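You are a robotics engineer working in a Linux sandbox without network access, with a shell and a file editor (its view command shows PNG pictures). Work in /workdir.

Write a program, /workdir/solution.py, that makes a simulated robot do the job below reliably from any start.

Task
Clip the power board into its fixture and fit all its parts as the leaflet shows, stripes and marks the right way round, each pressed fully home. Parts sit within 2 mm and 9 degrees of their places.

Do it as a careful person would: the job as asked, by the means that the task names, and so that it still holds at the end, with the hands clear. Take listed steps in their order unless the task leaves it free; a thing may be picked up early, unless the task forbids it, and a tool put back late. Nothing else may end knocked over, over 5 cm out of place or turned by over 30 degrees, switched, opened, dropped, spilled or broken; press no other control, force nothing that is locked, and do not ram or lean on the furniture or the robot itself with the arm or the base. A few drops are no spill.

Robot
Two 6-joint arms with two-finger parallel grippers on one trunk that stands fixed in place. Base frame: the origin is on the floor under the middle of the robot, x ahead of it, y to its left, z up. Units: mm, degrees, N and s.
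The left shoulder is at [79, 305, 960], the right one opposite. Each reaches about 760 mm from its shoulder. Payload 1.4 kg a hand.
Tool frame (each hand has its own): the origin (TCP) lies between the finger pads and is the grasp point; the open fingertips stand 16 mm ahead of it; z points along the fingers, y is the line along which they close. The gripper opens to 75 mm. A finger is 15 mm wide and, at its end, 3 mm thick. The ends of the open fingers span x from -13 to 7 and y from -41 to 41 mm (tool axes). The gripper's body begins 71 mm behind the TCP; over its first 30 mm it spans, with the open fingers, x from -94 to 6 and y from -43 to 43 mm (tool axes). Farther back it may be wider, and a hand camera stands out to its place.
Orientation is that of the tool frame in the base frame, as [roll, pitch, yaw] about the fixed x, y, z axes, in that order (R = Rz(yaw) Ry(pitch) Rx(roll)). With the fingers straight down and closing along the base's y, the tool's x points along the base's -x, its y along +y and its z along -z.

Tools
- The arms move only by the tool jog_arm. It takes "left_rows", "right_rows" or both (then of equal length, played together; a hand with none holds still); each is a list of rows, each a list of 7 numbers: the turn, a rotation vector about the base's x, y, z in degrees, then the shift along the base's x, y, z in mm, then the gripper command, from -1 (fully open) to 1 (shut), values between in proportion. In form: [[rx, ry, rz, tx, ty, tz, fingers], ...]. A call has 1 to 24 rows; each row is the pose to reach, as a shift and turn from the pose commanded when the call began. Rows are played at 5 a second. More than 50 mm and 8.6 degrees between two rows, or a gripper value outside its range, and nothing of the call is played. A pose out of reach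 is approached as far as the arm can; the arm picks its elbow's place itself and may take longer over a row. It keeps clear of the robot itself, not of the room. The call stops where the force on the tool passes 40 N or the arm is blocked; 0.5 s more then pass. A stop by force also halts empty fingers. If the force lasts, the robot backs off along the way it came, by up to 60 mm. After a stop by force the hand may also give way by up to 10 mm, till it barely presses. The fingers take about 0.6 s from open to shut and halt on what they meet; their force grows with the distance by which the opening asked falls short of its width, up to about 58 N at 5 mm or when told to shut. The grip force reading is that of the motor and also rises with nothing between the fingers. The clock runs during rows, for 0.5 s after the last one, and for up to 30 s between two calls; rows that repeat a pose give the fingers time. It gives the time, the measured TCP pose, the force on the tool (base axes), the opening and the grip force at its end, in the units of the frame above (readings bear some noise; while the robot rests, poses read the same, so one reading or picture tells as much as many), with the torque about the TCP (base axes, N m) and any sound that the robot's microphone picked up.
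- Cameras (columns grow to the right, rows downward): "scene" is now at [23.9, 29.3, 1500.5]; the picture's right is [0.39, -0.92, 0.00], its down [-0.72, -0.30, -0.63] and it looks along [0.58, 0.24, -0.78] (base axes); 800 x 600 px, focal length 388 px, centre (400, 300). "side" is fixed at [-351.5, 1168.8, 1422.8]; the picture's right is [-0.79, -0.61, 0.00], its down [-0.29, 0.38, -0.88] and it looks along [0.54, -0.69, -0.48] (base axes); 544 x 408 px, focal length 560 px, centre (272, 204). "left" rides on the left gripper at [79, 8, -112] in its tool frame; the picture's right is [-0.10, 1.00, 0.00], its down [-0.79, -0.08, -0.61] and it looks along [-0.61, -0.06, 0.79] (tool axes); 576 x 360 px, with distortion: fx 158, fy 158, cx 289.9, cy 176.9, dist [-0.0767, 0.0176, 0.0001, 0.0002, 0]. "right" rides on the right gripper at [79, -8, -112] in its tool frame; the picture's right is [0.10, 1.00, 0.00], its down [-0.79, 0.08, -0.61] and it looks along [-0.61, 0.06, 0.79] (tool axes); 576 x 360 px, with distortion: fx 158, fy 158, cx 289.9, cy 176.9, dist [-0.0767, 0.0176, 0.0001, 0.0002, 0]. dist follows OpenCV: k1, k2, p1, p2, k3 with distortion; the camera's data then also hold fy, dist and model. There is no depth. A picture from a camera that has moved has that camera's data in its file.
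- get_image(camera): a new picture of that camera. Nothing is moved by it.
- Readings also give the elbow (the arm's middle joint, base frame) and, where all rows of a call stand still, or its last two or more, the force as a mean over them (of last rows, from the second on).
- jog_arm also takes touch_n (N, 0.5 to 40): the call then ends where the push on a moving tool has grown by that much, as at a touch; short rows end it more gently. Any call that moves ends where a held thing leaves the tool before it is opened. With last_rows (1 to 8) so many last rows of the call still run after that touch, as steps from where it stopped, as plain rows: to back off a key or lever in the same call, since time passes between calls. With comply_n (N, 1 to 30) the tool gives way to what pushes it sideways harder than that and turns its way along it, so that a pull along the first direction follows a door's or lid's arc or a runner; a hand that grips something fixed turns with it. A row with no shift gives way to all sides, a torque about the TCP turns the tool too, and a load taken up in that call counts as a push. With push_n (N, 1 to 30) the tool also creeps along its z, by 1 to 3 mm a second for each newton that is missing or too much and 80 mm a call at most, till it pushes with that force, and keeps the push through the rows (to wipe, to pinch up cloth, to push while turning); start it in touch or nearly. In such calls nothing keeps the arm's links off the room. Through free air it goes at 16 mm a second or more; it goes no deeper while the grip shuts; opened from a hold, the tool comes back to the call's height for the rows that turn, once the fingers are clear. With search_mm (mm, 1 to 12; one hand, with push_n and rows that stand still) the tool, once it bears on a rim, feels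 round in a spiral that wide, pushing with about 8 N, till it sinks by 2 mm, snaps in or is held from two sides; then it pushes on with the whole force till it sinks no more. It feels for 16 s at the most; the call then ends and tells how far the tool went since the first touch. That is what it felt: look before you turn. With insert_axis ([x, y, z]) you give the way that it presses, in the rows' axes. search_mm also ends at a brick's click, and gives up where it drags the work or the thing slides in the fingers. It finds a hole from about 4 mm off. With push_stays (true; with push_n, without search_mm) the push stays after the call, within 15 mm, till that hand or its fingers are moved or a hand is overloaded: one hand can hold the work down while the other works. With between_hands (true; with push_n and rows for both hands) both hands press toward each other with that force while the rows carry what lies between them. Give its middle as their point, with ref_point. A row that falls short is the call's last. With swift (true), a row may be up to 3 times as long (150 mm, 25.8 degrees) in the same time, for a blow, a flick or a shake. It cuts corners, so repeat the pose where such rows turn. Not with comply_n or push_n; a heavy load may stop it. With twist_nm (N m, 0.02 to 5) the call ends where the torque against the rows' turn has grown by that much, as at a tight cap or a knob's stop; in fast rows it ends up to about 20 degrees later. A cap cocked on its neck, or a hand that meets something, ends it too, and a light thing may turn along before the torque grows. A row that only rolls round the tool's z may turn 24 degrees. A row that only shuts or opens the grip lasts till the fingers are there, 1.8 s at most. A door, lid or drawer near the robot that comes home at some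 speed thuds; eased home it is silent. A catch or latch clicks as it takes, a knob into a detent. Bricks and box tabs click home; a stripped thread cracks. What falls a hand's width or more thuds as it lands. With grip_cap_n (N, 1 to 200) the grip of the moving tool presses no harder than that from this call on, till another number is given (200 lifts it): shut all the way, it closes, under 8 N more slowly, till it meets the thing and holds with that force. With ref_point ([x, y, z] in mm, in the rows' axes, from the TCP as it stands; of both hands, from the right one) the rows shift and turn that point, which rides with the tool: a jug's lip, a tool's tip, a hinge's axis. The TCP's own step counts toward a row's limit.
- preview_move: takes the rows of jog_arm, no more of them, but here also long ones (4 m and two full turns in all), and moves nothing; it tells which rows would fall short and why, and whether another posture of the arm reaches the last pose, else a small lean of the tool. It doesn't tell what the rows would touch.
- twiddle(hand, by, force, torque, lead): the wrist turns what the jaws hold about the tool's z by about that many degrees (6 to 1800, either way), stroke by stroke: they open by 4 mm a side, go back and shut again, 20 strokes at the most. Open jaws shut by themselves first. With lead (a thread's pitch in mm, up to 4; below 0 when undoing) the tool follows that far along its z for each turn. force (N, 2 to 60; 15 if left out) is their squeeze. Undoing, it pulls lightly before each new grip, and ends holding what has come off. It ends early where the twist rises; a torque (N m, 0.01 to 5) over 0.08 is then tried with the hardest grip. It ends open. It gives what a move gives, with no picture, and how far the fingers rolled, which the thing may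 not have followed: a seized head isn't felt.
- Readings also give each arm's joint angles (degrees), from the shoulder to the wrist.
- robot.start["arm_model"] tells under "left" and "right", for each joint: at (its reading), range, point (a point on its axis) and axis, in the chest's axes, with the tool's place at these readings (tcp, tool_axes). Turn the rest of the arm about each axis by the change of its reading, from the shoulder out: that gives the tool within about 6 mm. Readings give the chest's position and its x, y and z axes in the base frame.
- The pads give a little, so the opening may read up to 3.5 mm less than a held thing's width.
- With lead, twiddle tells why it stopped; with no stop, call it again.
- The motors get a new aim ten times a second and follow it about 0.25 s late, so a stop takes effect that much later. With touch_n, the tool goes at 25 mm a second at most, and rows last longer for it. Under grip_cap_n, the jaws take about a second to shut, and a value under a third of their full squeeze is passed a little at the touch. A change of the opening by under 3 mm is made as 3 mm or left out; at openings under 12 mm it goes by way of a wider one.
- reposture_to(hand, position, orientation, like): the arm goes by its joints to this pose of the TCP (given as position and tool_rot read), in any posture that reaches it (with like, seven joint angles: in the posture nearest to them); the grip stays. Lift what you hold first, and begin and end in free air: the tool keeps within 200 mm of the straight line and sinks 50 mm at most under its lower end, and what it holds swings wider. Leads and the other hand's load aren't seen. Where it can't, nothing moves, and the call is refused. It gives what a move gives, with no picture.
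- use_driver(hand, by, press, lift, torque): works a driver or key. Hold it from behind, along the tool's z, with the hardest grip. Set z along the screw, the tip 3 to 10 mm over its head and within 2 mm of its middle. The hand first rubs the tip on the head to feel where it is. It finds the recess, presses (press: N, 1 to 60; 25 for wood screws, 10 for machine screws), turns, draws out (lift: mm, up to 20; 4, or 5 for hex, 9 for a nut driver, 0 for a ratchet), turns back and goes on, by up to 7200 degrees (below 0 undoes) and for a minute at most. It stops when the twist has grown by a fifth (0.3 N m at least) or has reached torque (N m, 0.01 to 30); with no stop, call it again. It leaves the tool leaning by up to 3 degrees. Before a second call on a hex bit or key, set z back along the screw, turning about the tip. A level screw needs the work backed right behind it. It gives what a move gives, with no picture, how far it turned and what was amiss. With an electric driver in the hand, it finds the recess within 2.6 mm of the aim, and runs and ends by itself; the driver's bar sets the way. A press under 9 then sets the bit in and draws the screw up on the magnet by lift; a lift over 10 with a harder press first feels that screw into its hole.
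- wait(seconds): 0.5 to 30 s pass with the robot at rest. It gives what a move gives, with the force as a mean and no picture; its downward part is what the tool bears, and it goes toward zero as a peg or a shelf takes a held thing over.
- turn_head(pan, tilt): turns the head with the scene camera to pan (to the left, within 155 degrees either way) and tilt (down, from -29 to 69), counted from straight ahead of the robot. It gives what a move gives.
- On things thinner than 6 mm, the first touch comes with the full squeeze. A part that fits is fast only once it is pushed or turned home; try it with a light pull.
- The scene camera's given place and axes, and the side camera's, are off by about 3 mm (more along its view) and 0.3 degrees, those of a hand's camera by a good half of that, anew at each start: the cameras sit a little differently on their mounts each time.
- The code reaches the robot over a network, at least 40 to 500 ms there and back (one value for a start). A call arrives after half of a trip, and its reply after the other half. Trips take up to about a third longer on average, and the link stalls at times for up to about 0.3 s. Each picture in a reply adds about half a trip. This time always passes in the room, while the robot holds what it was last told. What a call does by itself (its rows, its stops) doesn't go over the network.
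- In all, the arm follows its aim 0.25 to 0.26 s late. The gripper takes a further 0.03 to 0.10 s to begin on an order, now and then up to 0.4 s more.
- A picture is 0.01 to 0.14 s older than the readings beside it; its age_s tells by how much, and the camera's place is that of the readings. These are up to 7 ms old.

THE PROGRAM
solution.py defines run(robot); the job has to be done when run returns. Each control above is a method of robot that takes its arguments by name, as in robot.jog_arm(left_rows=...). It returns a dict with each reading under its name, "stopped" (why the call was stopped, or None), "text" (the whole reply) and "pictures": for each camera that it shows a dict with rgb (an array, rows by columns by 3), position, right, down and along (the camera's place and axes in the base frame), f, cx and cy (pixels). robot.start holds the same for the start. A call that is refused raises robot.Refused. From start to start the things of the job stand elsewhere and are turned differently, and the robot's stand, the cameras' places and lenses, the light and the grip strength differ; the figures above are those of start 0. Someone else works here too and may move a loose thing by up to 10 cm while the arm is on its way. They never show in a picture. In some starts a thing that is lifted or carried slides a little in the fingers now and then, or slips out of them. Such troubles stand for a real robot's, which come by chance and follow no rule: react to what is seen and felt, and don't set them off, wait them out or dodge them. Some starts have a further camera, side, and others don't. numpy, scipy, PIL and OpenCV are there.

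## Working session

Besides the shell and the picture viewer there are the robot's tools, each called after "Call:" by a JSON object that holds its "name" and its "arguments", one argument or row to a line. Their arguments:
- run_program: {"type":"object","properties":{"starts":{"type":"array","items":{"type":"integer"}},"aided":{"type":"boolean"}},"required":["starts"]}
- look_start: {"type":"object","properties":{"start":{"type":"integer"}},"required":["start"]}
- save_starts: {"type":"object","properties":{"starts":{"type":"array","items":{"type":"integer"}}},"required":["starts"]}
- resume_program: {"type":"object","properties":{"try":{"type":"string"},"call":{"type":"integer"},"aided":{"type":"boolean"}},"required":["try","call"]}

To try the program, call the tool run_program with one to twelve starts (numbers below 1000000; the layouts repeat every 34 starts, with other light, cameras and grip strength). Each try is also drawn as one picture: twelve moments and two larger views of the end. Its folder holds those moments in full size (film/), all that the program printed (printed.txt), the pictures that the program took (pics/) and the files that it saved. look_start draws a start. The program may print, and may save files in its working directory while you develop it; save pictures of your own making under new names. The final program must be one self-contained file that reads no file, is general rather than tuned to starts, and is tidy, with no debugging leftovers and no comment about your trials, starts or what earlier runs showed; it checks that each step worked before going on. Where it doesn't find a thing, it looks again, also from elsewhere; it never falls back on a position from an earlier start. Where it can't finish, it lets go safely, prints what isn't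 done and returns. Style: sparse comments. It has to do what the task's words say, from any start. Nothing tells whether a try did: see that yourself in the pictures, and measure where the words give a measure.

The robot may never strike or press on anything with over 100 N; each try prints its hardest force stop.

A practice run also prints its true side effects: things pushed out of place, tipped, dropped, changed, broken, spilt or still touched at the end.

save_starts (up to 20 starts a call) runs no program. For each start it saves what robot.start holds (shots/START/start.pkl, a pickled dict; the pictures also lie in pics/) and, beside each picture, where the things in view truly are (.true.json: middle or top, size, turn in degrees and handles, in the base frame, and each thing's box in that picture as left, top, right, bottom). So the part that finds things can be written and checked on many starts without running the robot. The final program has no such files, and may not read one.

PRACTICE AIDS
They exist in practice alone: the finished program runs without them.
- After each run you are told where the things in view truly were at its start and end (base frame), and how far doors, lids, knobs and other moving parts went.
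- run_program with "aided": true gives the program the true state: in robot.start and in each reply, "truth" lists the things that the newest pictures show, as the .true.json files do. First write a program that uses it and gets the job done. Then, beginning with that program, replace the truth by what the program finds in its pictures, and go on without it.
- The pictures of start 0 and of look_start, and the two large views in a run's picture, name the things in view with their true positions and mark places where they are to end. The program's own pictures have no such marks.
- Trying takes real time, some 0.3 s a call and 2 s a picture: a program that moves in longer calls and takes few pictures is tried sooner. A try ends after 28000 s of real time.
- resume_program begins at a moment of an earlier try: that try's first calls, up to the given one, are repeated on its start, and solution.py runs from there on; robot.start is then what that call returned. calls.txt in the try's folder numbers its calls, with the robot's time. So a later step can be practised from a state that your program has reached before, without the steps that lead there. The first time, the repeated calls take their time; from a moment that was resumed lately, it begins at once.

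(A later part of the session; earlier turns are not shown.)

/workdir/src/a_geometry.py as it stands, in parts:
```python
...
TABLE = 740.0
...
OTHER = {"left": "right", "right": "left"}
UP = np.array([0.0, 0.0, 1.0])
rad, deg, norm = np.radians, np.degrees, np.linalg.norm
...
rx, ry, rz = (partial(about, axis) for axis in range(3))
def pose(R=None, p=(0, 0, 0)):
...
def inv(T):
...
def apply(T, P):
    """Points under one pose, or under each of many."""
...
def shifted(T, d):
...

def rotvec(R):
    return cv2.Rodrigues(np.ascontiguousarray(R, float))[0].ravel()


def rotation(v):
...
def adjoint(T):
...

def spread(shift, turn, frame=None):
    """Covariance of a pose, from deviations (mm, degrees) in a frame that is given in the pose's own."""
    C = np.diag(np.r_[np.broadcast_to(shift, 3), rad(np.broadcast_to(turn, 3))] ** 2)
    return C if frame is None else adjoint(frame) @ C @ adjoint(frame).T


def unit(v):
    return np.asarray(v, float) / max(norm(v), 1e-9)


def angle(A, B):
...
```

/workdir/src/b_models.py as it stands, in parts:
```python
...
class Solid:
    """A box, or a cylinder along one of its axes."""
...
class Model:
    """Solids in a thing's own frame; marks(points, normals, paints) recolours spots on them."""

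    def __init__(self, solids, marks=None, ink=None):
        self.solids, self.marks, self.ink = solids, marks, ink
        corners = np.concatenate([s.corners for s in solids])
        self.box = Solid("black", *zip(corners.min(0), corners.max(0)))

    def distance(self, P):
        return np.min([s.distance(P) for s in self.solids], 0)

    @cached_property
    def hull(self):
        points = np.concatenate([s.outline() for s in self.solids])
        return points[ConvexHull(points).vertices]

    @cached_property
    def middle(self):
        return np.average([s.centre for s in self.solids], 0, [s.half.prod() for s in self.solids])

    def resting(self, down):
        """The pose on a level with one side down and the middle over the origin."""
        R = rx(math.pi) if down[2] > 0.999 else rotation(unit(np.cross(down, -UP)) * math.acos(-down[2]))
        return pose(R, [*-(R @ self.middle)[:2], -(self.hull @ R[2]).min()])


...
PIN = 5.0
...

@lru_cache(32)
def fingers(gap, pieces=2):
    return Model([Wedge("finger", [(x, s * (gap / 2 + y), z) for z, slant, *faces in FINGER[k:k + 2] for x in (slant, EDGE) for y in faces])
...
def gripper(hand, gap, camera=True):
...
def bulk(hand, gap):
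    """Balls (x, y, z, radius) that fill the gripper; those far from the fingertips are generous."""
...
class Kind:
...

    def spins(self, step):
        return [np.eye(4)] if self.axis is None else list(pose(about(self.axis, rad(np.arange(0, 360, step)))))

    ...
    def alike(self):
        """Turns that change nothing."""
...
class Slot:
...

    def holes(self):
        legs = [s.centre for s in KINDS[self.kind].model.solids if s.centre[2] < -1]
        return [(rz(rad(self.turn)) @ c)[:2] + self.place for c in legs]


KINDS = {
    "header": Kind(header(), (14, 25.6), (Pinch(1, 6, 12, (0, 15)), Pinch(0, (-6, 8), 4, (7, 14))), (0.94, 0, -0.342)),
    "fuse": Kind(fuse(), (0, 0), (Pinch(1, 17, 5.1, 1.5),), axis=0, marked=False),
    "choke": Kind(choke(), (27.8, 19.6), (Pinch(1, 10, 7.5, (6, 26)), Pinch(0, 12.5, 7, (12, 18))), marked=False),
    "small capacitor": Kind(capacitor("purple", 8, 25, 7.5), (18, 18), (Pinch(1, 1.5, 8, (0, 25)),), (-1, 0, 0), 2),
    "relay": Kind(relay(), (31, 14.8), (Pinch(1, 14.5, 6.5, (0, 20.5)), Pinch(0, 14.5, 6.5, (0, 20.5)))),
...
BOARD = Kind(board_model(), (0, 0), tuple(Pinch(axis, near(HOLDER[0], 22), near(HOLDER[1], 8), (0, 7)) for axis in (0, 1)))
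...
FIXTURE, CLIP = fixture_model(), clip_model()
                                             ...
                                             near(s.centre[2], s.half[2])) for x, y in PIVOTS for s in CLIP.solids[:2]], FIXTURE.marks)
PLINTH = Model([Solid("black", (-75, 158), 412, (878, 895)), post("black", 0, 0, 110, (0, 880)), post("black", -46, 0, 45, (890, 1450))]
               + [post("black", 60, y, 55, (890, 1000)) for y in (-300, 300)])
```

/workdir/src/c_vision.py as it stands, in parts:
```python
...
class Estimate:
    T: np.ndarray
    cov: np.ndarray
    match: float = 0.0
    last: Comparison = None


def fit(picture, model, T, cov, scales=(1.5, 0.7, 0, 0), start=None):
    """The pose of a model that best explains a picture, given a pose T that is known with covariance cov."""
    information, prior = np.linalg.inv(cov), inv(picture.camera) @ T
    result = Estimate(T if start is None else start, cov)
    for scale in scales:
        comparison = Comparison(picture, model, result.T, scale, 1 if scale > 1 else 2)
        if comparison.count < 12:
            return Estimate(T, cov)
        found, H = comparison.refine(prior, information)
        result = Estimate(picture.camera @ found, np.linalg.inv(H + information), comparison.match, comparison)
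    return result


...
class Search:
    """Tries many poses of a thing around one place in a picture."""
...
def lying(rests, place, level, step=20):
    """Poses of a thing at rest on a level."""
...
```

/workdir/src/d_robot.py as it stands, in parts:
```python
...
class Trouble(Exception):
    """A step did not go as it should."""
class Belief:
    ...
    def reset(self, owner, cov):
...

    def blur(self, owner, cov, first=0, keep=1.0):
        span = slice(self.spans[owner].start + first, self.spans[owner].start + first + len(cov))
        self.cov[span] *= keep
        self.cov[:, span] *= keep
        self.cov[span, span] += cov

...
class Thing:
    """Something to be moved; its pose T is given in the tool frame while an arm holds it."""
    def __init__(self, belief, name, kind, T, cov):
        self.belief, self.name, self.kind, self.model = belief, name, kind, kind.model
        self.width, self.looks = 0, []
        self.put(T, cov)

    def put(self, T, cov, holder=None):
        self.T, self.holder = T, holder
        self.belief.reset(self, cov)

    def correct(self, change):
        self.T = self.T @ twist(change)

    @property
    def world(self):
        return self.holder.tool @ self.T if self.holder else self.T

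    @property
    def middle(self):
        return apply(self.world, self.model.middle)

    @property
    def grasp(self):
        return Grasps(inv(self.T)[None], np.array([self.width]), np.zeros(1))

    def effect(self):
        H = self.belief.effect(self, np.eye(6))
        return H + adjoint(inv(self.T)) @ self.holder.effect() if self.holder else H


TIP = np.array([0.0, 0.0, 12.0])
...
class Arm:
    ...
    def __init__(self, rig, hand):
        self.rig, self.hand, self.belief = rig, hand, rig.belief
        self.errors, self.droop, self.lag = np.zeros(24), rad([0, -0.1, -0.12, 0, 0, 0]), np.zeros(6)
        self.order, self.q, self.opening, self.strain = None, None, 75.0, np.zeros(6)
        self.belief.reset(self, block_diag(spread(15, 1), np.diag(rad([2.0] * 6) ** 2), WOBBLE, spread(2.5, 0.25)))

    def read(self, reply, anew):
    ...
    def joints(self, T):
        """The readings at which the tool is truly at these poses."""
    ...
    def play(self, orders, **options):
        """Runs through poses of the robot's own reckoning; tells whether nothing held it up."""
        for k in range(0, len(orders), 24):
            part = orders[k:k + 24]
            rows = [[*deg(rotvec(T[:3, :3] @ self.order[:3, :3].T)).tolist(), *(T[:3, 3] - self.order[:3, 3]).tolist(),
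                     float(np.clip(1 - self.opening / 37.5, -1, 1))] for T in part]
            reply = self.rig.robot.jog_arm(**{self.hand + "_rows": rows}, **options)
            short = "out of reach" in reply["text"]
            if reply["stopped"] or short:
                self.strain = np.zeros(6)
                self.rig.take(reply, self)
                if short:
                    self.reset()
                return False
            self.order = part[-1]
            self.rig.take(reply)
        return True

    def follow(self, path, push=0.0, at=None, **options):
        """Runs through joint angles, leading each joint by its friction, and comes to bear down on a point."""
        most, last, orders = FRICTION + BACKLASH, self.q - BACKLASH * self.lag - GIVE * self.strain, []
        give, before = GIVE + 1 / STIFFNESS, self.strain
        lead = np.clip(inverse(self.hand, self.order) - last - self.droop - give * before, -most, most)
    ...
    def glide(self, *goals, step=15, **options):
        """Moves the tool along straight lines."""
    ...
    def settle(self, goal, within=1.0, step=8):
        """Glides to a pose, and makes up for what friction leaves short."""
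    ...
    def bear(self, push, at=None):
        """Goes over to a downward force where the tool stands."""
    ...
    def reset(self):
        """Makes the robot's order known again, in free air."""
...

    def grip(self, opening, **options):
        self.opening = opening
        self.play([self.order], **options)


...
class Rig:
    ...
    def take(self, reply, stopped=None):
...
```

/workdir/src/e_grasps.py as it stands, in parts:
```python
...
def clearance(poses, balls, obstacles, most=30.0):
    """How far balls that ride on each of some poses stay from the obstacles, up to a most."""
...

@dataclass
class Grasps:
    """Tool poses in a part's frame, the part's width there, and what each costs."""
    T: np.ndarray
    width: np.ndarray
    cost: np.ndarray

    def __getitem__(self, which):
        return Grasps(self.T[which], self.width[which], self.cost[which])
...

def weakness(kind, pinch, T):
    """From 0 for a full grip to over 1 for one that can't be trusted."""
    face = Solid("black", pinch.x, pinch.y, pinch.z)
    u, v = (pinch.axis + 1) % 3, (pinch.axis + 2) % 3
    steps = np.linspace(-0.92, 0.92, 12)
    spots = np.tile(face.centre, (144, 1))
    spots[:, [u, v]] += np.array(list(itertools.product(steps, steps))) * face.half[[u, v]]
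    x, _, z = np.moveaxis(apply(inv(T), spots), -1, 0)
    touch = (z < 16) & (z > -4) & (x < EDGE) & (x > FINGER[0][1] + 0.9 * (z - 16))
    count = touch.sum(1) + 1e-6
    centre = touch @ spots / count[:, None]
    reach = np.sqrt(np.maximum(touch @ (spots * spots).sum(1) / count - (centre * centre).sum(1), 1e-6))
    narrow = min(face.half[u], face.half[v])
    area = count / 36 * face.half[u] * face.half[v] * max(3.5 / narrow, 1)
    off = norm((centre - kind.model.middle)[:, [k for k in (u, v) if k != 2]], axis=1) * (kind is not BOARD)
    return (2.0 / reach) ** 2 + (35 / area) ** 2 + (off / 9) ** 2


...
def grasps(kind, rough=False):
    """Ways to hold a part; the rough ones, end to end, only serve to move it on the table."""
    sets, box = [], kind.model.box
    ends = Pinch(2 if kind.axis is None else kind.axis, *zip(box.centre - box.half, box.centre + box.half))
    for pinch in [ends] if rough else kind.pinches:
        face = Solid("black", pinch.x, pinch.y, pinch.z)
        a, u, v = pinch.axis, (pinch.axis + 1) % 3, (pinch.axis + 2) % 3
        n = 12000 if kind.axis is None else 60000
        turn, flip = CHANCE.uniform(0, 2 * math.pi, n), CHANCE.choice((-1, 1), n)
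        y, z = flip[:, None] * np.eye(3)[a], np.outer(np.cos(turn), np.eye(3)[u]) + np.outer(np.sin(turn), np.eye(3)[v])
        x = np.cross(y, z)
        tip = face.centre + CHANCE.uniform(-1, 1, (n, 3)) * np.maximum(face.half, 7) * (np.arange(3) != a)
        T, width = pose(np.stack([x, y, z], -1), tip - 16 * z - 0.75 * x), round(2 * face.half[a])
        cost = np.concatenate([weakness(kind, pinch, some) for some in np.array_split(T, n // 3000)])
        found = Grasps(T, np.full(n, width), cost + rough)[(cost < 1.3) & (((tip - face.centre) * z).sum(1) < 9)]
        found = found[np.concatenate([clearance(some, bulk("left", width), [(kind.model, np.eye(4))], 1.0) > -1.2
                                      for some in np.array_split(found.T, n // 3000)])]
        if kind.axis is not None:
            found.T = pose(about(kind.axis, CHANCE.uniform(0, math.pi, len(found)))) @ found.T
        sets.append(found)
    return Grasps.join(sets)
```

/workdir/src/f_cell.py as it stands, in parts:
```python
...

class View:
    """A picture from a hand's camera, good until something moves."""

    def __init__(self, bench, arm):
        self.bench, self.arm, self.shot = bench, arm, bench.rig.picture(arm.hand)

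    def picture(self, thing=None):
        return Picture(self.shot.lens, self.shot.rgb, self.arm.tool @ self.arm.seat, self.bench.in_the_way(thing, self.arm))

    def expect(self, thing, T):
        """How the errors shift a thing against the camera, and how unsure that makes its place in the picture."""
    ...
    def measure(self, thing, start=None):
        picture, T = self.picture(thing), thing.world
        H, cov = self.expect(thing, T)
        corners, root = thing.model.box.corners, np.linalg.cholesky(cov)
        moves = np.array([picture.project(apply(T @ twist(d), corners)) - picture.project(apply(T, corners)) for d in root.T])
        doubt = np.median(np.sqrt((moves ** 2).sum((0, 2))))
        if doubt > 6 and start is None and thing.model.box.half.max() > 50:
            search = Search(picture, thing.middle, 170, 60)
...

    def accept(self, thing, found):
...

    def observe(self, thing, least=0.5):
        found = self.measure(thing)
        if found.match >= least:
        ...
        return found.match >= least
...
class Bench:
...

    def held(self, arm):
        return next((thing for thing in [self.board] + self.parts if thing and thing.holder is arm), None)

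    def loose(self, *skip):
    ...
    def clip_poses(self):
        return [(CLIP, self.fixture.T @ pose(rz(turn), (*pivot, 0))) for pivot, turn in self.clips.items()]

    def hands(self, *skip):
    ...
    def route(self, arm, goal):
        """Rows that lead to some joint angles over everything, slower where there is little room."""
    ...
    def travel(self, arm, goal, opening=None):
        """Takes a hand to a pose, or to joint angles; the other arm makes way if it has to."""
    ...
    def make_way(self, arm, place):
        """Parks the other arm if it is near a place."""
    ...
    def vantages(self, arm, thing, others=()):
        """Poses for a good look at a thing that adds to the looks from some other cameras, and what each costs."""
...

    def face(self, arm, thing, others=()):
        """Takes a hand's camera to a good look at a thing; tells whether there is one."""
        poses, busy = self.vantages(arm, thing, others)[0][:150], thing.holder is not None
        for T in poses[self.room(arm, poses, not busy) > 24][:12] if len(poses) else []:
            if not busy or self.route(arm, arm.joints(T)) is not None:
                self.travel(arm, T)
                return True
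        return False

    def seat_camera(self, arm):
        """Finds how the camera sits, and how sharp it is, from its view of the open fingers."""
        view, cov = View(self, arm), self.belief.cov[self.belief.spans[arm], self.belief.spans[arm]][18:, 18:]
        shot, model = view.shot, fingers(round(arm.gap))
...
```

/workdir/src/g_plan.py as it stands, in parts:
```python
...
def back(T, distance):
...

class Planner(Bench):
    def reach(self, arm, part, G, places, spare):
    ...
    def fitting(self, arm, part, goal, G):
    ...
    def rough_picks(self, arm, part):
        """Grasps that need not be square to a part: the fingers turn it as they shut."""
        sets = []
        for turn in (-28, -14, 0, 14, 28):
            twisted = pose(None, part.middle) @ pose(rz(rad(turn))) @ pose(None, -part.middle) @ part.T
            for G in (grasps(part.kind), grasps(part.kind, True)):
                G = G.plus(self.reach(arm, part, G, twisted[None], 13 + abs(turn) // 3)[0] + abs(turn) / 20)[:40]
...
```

View /workdir/runs/016_start17/film.png

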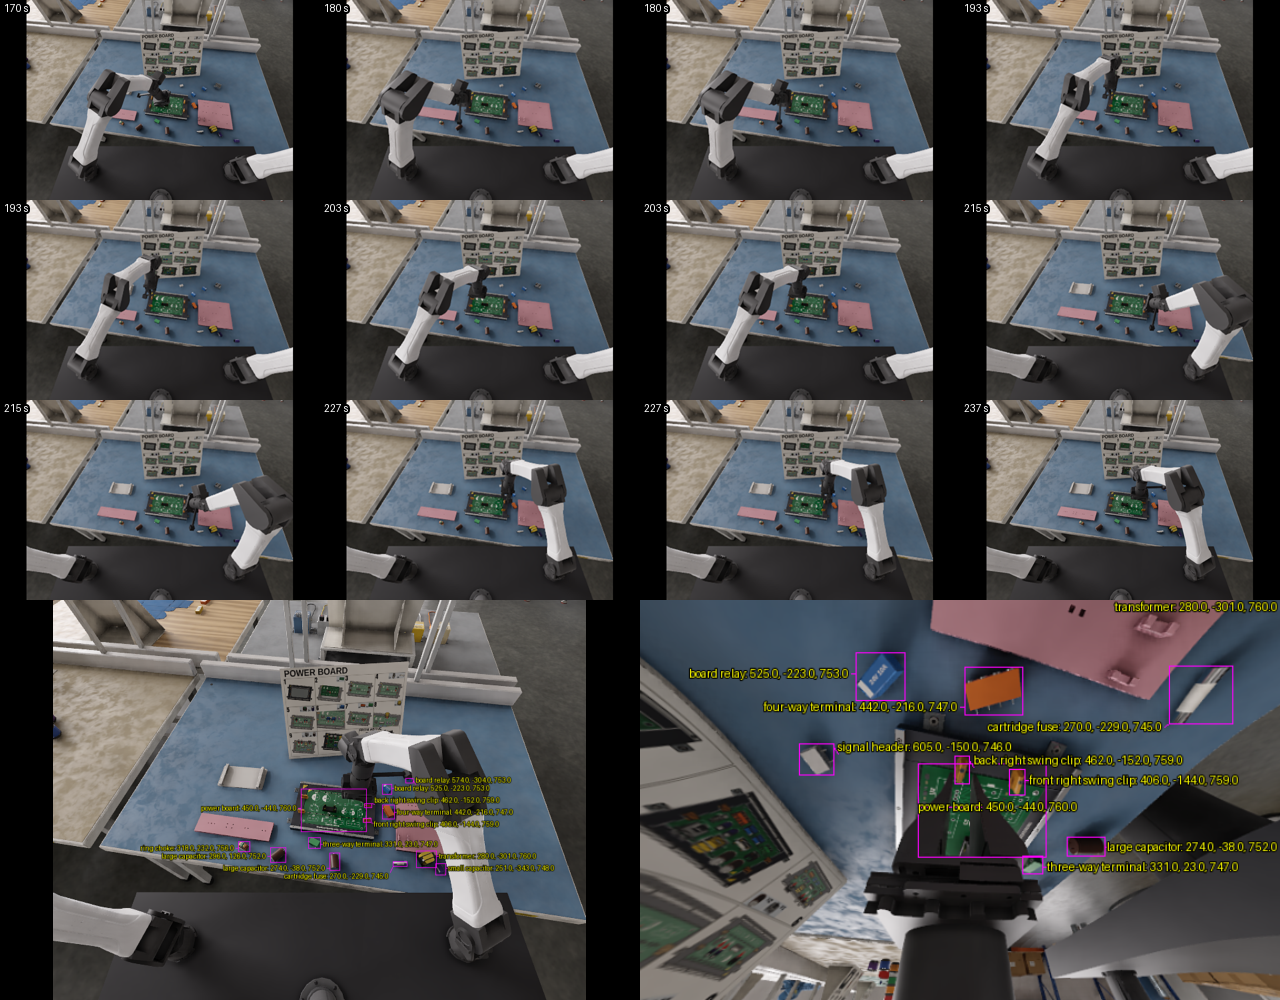

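```bash
cd /workdir && git init -q 2>/dev/null; git mv -k src/g_plan.py src/h_plan.py 2>/dev/null; [ -f src/g_plan.py ] && mv src/g_plan.py src/h_plan.py
python - <<'E'
import re
def sub(f,a,b,n=1):
    s=open(f).read(); assert a in s,(f,a); open(f,'w').write(s.replace(a,b,n))
m='src/b_models.py'
sub(m,'''@dataclass
class Pinch:
    """Two opposite faces to grip: those of a box across one axis."""
    axis: int
    x: object
    y: object
    z: object
''','''class Pinch(Solid):
    """Two opposite faces to grip: those of a box across one axis."""

    def __init__(self, across, x, y, z):
        super().__init__("black", x, y, z)
        self.across = across
''')
sub(m,'''    def spins(self, step):''','''    @cached_property
    def ends(self):
        box = self.model.box
        return Pinch(2 if self.axis is None else self.axis, *zip(box.centre - box.half, box.centre + box.half))

    def spins(self, step):''')
g='src/e_grasps.py'
sub(g,'''def weakness(kind, pinch, T):
    """From 0 for a full grip to over 1 for one that can't be trusted."""
    face = Solid("black", pinch.x, pinch.y, pinch.z)
    u, v = (pinch.axis + 1) % 3, (pinch.axis + 2) % 3
''','''def weakness(kind, face, T):
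    """From 0 for a full grip to over 1 for one that can't be trusted."""
    u, v = (face.across + 1) % 3, (face.across + 2) % 3
''')
sub(g,'''    sets, box = [], kind.model.box
    ends = Pinch(2 if kind.axis is None else kind.axis, *zip(box.centre - box.half, box.centre + box.half))
    for pinch in [ends] if rough else kind.pinches:
        face = Solid("black", pinch.x, pinch.y, pinch.z)
        a, u, v = pinch.axis, (pinch.axis + 1) % 3, (pinch.axis + 2) % 3
''','''    sets = []
    for face in [kind.ends] if rough else kind.pinches:
        a, u, v = face.across, (face.across + 1) % 3, (face.across + 2) % 3
''')
sub(g,'weakness(kind, pinch, some)','weakness(kind, face, some)')
v='src/c_vision.py'
sub(v,'''    match: float = 0.0
    last: Comparison = None
''','''    match: float = 0.0
    gain: float = 0.0
    last: Comparison = None
''')
sub(v,'comparison.match, comparison)','comparison.match, comparison.gain, comparison)')
a='src/a_geometry.py'
sub(a,'''def spread(shift, turn, frame=None):
    """Covariance of a pose, from deviations (mm, degrees) in a frame that is given in the pose's own."""
    C = np.diag(np.r_[np.broadcast_to(shift, 3), rad(np.broadcast_to(turn, 3))] ** 2)
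    return C if frame is None else adjoint(frame) @ C @ adjoint(frame).T
''','''def carried(cov, frame):
    return adjoint(frame) @ cov @ adjoint(frame).T


def spread(shift, turn, frame=np.eye(4)):
    """Covariance of a pose, from deviations (mm, degrees) in a frame that is given in the pose's own."""
    return carried(np.diag(np.r_[np.broadcast_to(shift, 3), rad(np.broadcast_to(turn, 3))] ** 2), frame)
''')
sub(a,'''def unit(v):
    return np.asarray(v, float) / max(norm(v), 1e-9)
''','''def unit(v):
    return np.asarray(v, float) / np.maximum(norm(v, axis=-1, keepdims=True), 1e-9)
''')
sub(a,'''def rotvec(R):''','''def turned(T, R, centre):
    """A pose turned about a point."""
    return pose(R, centre - R @ centre) @ T


def rotvec(R):''')
r='src/d_robot.py'
sub(r,'''    def blur(self, owner''','''    def of(self, owner):
        return self.cov[self.spans[owner], self.spans[owner]]

    def blur(self, owner''')
sub(r,'''        self.width, self.looks = 0, []
        self.put(T, cov)
''','''        self.width, self.rivals, self.slot = 0, [], None
        self.put(T, cov)
''')
sub(r,'''    def effect(self):
        H = self.belief.effect(self, np.eye(6))''','''    def doubt(self, shift, turn):
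        """A spread about the middle, along the axes of the world or of the tool that holds it."""
        return spread(shift, turn, pose(self.T[:3, :3].T, self.model.middle))

    def effect(self):
        H = self.belief.effect(self, np.eye(6))''')
sub(r,'''        self.order, self.q, self.opening, self.strain = None, None, 75.0, np.zeros(6)
''','''        self.order, self.q, self.opening, self.strain, self.clamped = None, None, 75.0, np.zeros(6), 0
''')
sub(r,'''                if short:
                    self.reset()
                return False
            self.order = part[-1]
            self.rig.take(reply)
        return True
''','''                if short:
                    self.reset()
            else:
                self.order = part[-1]
                self.rig.take(reply)
            if self.gap < self.clamped - 4:
                raise Trouble(f"the {self.hand} hand lost its hold")
            if reply["stopped"] or short:
                return False
        return True
''')
sub(r,'''    def grip(self, opening, **options):
        self.opening = opening
''','''    def grip(self, opening, **options):
        self.opening, self.clamped = opening, 0
''')
f='src/f_cell.py'
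sub(f,'''        doubt = np.median(np.sqrt((moves ** 2).sum((0, 2))))
''','''        doubt = np.median(np.sqrt((moves ** 2).sum((0, 2))))
''')
sub(f,"self.belief.cov[self.belief.spans[arm], self.belief.spans[arm]][18:, 18:]","self.belief.of(arm)[18:, 18:]")
sub(f,'''    def observe(self, thing, least=0.5):
        found''','''    def weigh(self, part):
        """Counts the picture for and against the other ways in which a part may be turned."""
        picture, T, loose = self.picture(part), part.world, spread(1, 4, pose(None, part.model.middle))
        cov, ways = self.expect(part, T)[1] + loose, [(np.eye(4), 0.0)] + part.rivals
        own = self.measure(part).T
        fits = [fit(picture, part.model, T @ F, carried(cov, inv(F)), (0.7, 0, 0), own @ F) for F, _ in ways]
        scores = np.array([score + found.gain for (_, score), found in zip(ways, fits)])
        best = int(np.argmax(scores))
        self.bench.weighed(part, ways, fits)
        if fits[best].match < 0.4:
            return
        F = ways[best][0]
        part.rivals = [(inv(F) @ way, score - scores[best]) for k, ((way, _), score) in enumerate(zip(ways, scores))
                       if k != best and score > scores[best] - SURE]
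        if best:
            part.put(part.T @ F, carried(self.bench.belief.of(part) + loose, inv(F)), part.holder)

    def observe(self, thing, least=0.5):
        found''')
sub(f,'class View:','SURE = 60\n\n\nclass View:')
sub(f,'''        pass

    def held''','''        pass

    def weighed(self, part, ways, fits):
        pass

    def held''')
sub(f,'''    def face(self, arm, thing, others=()):
        """Takes a hand's camera to a good look at a thing; tells whether there is one."""
        poses, busy = self.vantages(arm, thing, others)[0][:150], thing.holder is not None
        for T in poses[self.room(arm, poses, not busy) > 24][:12] if len(poses) else []:
            if not busy or self.route(arm, arm.joints(T)) is not None:
                self.travel(arm, T)
                return True
        return False
''','''    def face(self, arm, thing, others=(), shun=()):
        """Takes a hand's camera to a good look at a thing, keeping off some shapes; tells whether there is one."""
        poses, busy = self.vantages(arm, thing, others)[0][:200], thing.holder is not None
        room = np.minimum(self.room(arm, poses, not busy), clearance(poses, bulk(arm.hand, round(arm.gap)), shun)) if len(poses) else []
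        for T in poses[np.greater(room, 24)][:12]:
            if not busy or self.route(arm, arm.joints(T)) is not None:
                self.travel(arm, T)
                return True
        return False
''')
sub(f,'''        return [(CLIP, self.fixture.T @ pose(rz(turn), (*pivot, 0))) for pivot, turn in self.clips.items()]
''','''        return [(CLIP, self.fixture.T @ wing(pivot, turn)) for pivot, turn in self.clips.items()]
''')
sub(m,'''PLINTH = Model(''','''SEAT = pose(None, (0, 0, 0.9))
PLINTH = Model(''')
sub(m,'''@lru_cache(32)
def fingers''','''def wing(pivot, turn):
    """A swing clip on the fixture, from open at 0 degrees to shut at 90."""
    return pose(rz(np.sign(pivot[1]) * rad(90 + np.sign(pivot[0]) * turn)), (*pivot, 0))


@lru_cache(32)
def fingers''')
sub(r,'''    @property
    def seat(self):''','''    @property
    def eye(self):
        return apply(self.tool, self.seat[:3, 3])

    @property
    def seat(self):''')
sub('src/h_plan.py','class Planner(Bench):','class Planner(Scout):')
sub('src/h_plan.py','twisted = pose(None, part.middle) @ pose(rz(rad(turn))) @ pose(None, -part.middle) @ part.T','twisted = turned(part.T, rz(rad(turn)), part.middle)')
E
cat > src/g_find.py <<'E'


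# ---------------------------------------------------------------- finding the things

class Scout(Bench):
    def nearer(self, place):
        return self.arms["left" if place[1] > 0 else "right"]

    def ground(self, place, radius):
        """The lowest and the highest level that a thing at some place may lie on."""
        ring = np.array([(r * math.cos(a), r * math.sin(a)) for r in (0, radius / 2, radius) for a in rad(range(0, 360, 45))])
        levels = np.arange(TABLE, TABLE + 25, 0.5)
        P = np.dstack([np.broadcast_to((place[:2] + ring)[:, None], (len(ring), len(levels), 2)), np.tile(levels, (len(ring), 1))])
        bases = [(FIXTURE, self.fixture.T)] + self.furniture + ([(BOARD.model, self.board.world)] if self.board else [])
        inside = np.any([model.distance(apply(inv(T), P)) < 0.25 for model, T in bases], 0)
        tops = np.where(inside, levels, TABLE).max(1)
        return tops.min(), tops.max()

    def guesses(self, picture, place, name, reach):
        """The poses in which a kind of part would explain a picture best, with the doubt that goes with each."""
        kind = KINDS[name]
        size, found = norm(kind.model.box.half), []
        low, high = self.ground(place, size)
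        level, uneven = (low + high) / 2, min(high - low, 10)
        search = Search(picture, np.r_[place[:2], level + size / 2], size, reach)
        for _, T in search.best(kind.model, lying(kind.rests, place, level), 6):
            cov = spread((5, 5, 1 + uneven / 2), (5 + uneven, 5 + uneven, 12), pose(T[:3, :3].T, kind.model.middle))
            found.append((fit(picture, kind.model, T, cov + spread(0, 30 * (np.arange(3) == kind.axis)), (1.2, 0.7, 0, 0)), T, cov))
        return sorted(found, key=lambda guess: -guess[0].gain)

    def identify(self, view, place, names, reach=14):
        """Takes stock of the part that a view shows at a place, if there is one."""
        picture = view.picture()
        found = {name: self.guesses(picture, place, name, reach) for name in names}
        name = max(names, key=lambda n: found[n][0][0].gain if found[n] else -1)
        self.identified(view, place, found)
        if not found[name] or found[name][0][0].match < 0.5:
            return None
        (best, T, cov), kind = found[name][0], KINDS[name]
        part = Thing(self.belief, name, kind, T, cov + spread(0, 30 * (np.arange(3) == kind.axis)))
        self.parts.append(part)
        view.accept(part, view.measure(part, best.T))
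        for F in kind.flips + [inv(best.T) @ other.T for other, _, _ in found[name][1:]]:
            known = np.array([np.eye(4)] + [way for way, _ in part.rivals])
            if angle(F @ kind.alike[:, None], known).min() > 20:
                part.rivals.append((F, 0.0))
        view.weigh(part)
        return part

    def identified(self, view, place, found):
        pass
E
cat > src/i_work.py <<'E'


# ---------------------------------------------------------------- handling

def raised(T, height):
    """A tool pose lifted without taking a finger toward what lies between them."""
    return shifted(T, height * unit(UP - T[2, 1] * T[:3, 1]))


def squared(kind, T):
    """How a part comes to sit in the tool frame when the fingers shut on it, and its width there."""
    across = T[1, :3]
    axis = int(np.argmax(np.abs(across)))
    if kind.axis is None or axis == kind.axis:
        normal = np.sign(across[axis]) * np.eye(3)[axis]
    else:
        normal, axis = unit(across * (np.arange(3) != kind.axis)), 1
    face = next(face for face in (*kind.pinches, kind.ends) if face.across == axis)
    T = turned(T, rotation(np.cross(T[:3, :3] @ normal, (0, 1, 0))), apply(T, face.centre))
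    return shifted(T, (0, -apply(T, face.centre)[1], 0)), round(2 * face.half[axis])


class Worker(Planner):
    def other(self, arm):
        return self.arms[OTHER[arm.hand]]

    def look(self, arm, *things, least=0.4):
        view = View(self, arm)
        return all([view.observe(thing, least) for thing in things])

    def examine(self, arm, part, *more):
        """Looks at a part that may have shifted, and at which way round it is."""
        view, scale = View(self, arm), 0.4 if part is self.board else 1
        for thing in more:
            view.observe(thing)
        self.belief.blur(part, part.doubt((1.5, 0.1, 1.5), (0.3, 4 * scale, 0.3)) if part.holder else part.doubt((1.5, 1.5, 0.1), (0.3, 0.3, 3 * scale)))
        if part.rivals:
            view.weigh(part)
        if view.observe(part):
            return True
        self.belief.blur(part, part.doubt((4, 0.3, 4), (1, 12 * scale, 1)) if part.holder else part.doubt((5, 5, 0.5), (2, 2, 12 * scale)))
        return view.observe(part, 0.45)

    def seize(self, arm, part):
        arm.grip(0)
        T, width = squared(part.kind, inv(arm.tool) @ part.world)
        if not width - 4.5 < arm.gap < width + 3:
            arm.grip(min(width + 14, 75))
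            return False
        giver, opening = part.holder, part.width + 12
        part.put(T, spread((1.2, 0.3, 1.2), (0.7, 3, 0.7), pose(T[:3, :3].T, apply(inv(T), TIP))), arm)
        part.width, arm.clamped = width, arm.gap
        if giver:
            giver.grip(opening)
        return True

    def release(self, part, spare=12, rise=40):
        arm = part.holder
        part.put(part.world, spread(1, 20 / norm(part.model.box.half) + 0.5, pose(None, part.model.middle)))
        arm.grip(part.width + spare)
        arm.glide(raised(arm.tool, 12), raised(arm.tool, rise), step=10)

    def pick(self, arm, part, grasp):
        G, twist = grasp.T[0], 1 - np.abs(grasp.T[0, :3, 1]).max() if part.kind.axis is None else 0
        self.make_way(arm, part.middle)
        self.travel(arm, raised(part.T @ G, 30), min(grasp.width[0] + 15 + 80 * twist, 75))
        before = part.T
        if not self.examine(arm, part):
            self.forget(part)
        if angle(before, part.T) > 20:
            return False
        arm.settle(raised(part.T @ G, 10), 2, 10)
        if not self.look(arm, part):
            self.forget(part)
        arm.settle(part.T @ G, 1.2, 5)
        held = self.seize(arm, part)
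        arm.glide(raised(arm.tool, 10), shifted(arm.tool, 35 * UP), step=10)
        if not held:
            self.forget(part)
        self.examine(arm, part)
        return True

    def forget(self, part):
        if part is not self.board:
            self.parts.remove(part)
        raise Trouble(f"the {part.name} is not where it was")

    def put_down(self, part, place):
        arm = part.holder
        self.make_way(arm, place[:3, 3])
        self.travel(arm, shifted(place, 25 * UP) @ inv(part.T))
        self.examine(arm, part)
        arm.glide(*[shifted(place, z * UP) @ inv(part.T) for z in (6, 3, 0, -2)], step=8)
        self.release(part)
        part.put(place, part.doubt((4, 4, 1), (4, 4, 8)))
        if not self.examine(arm, part):
            self.forget(part)

    def hand_over(self, part, grasp, meeting):
        giver, taker, G = part.holder, self.other(part.holder), grasp.T[0]
        self.travel(giver, meeting)
        self.travel(taker, back(part.world @ G, 55), grasp.width[0] + 15)
        before = part.T
        self.examine(giver, part)
        seen = self.examine(taker, part)
        if angle(before, part.T) > 20:
            return
        if not seen:
            raise Trouble(f"the {taker.hand} hand can't see the {part.name}")
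        for distance in (25, 8):
            taker.settle(back(part.world @ G, distance), 2, 10)
            self.look(taker, part)
        taker.settle(part.world @ G, 1, 5)
        free = giver if self.seize(taker, part) else taker
        free.glide(back(free.tool, 15), back(free.tool, 55), step=10)
        if free is taker:
            raise Trouble(f"the {taker.hand} hand got no hold of the {part.name}")
        self.examine(taker, part)
        self.look(giver, part)

    def feel_in(self, part, base, seat, proud, look, sway):
        """Dabs a part at its seat on a base, in a widening spiral, till it sinks from standing proud of it."""
        arm, bias = part.holder, np.zeros(2)

        def at(x, y, z, turn=0.0):
            return base.T @ seat @ pose(rz(rad(turn)), (x, y, z)) @ inv(part.T)

        def offset():
            return (inv(base.T @ seat) @ part.world)[:3, 3]

        for k in range(24):
            n = k % 8 + 3 * (k // 8) * (k % 8 > 1)
            if k % 8 == 0:
                arm.glide(at(*offset()[:2], proud + 5), at(0, 0, proud + 5), step=8)
                look()
            spot = 0.5 * max(n - 1, 0) ** 0.5 * np.array([math.cos(2.4 * k), math.sin(2.4 * k)]) - bias
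            turn = sway * (k % 3 - 1) * min(k // 3, 3) / 2
            arm.glide(at(*offset()[:2], proud + 3.5), *[at(*spot, proud + z, turn) for z in (4, 2.5, 1, -0.5, -2, -3)])
            landed = offset()
            bias += (landed[:2] - spot - bias) / (min(k, 4) + 1.5)
            self.dabbed(part, k, spot, landed, turn)
            if landed[2] < proud - 1.2:
                arm.glide(*[at(*landed[:2], z, turn) for z in (0, -1.5, -2.5)])
                self.dabbed(part, k, spot, offset(), turn)
                if offset()[2] < min(proud - 2, 2):
                    return True
        arm.glide(at(*offset()[:2], proud + 5), at(0, 0, 40), step=10)
        return False

    def dabbed(self, *a):
        pass

    def press(self, arm, point):
        """Bears down firmly, short of the force at which the robot would back off."""
        for push in (16, 24, 28, 31):
            if not arm.bear(push, point) or norm(arm.force) > 33:
                break
        self.pressed(arm, push)
        arm.bear(0, point)

    def pressed(self, *a):
        pass

    def insert(self, part, slot):
        """Fits the part that a hand holds; tells whether it got to try."""
        arm, helper = part.holder, self.other(part.holder)
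        seat = slot.seat @ part.kind.alike[self.fitting(arm, part, self.board.T @ slot.seat, part.grasp)[1][0]]
        goal = self.board.T @ seat
        self.make_way(arm, goal[:3, 3])
        high = next(h for h in (14, 24, 34, 44, 54) if h > 50 or self.room(arm, (shifted(goal, h * UP) @ inv(part.T))[None], True)[0] > 8)
        self.travel(arm, shifted(goal, high * UP) @ inv(part.T))
        before = part.T
        self.examine(arm, part, self.board)
        low = (gripper(arm.hand, round(arm.gap)), goal @ inv(part.T))
        eyes = [helper, arm] if self.face(helper, part, [arm.eye], [low]) else [arm]
        self.examine(eyes[0], part, self.board)
        if angle(before, part.T) > 20:
            return False
        arm.settle(shifted(self.board.T @ seat, high * UP) @ inv(part.T), 1.5)
        sway = 8 if part.kind.axis == 2 else 2
        if not self.feel_in(part, self.board, seat, PIN, lambda: [self.look(eye, self.board, part) for eye in eyes], sway):
            raise Trouble(f"the {part.name} doesn't go in")
        self.press(arm, part.middle)
        self.release(part, 6)
        part.rivals = [(F, 0.0) for F in part.kind.flips if F[2, 2] > 0.9]
        for eye in eyes:
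            self.examine(eye, part, self.board)
        if not self.sits(part, slot):
            raise Trouble(f"the {part.name} doesn't sit right")
        part.slot, part.rivals = slot, []
        return True

    def sits(self, part, slot):
        off = inv(self.board.T @ slot.seat) @ part.T
        return norm(off[:2, 3]) < 2.5 and abs(off[2, 3]) < 2 and angle(off, part.kind.alike).min() < 15
E
python - <<'E'
def sub(f,a,b,n=1):
    s=open(f).read(); assert a in s,(f,a); open(f,'w').write(s.replace(a,b,n))
sub('/workdir/src/b_models.py','''    def holes(self):''','''    @property
    def seat(self):
        return pose(rz(rad(self.turn)), (*self.place, 13 * (self.kind == "fuse")))

    def holes(self):''')
E
```

```text
(no output)
```

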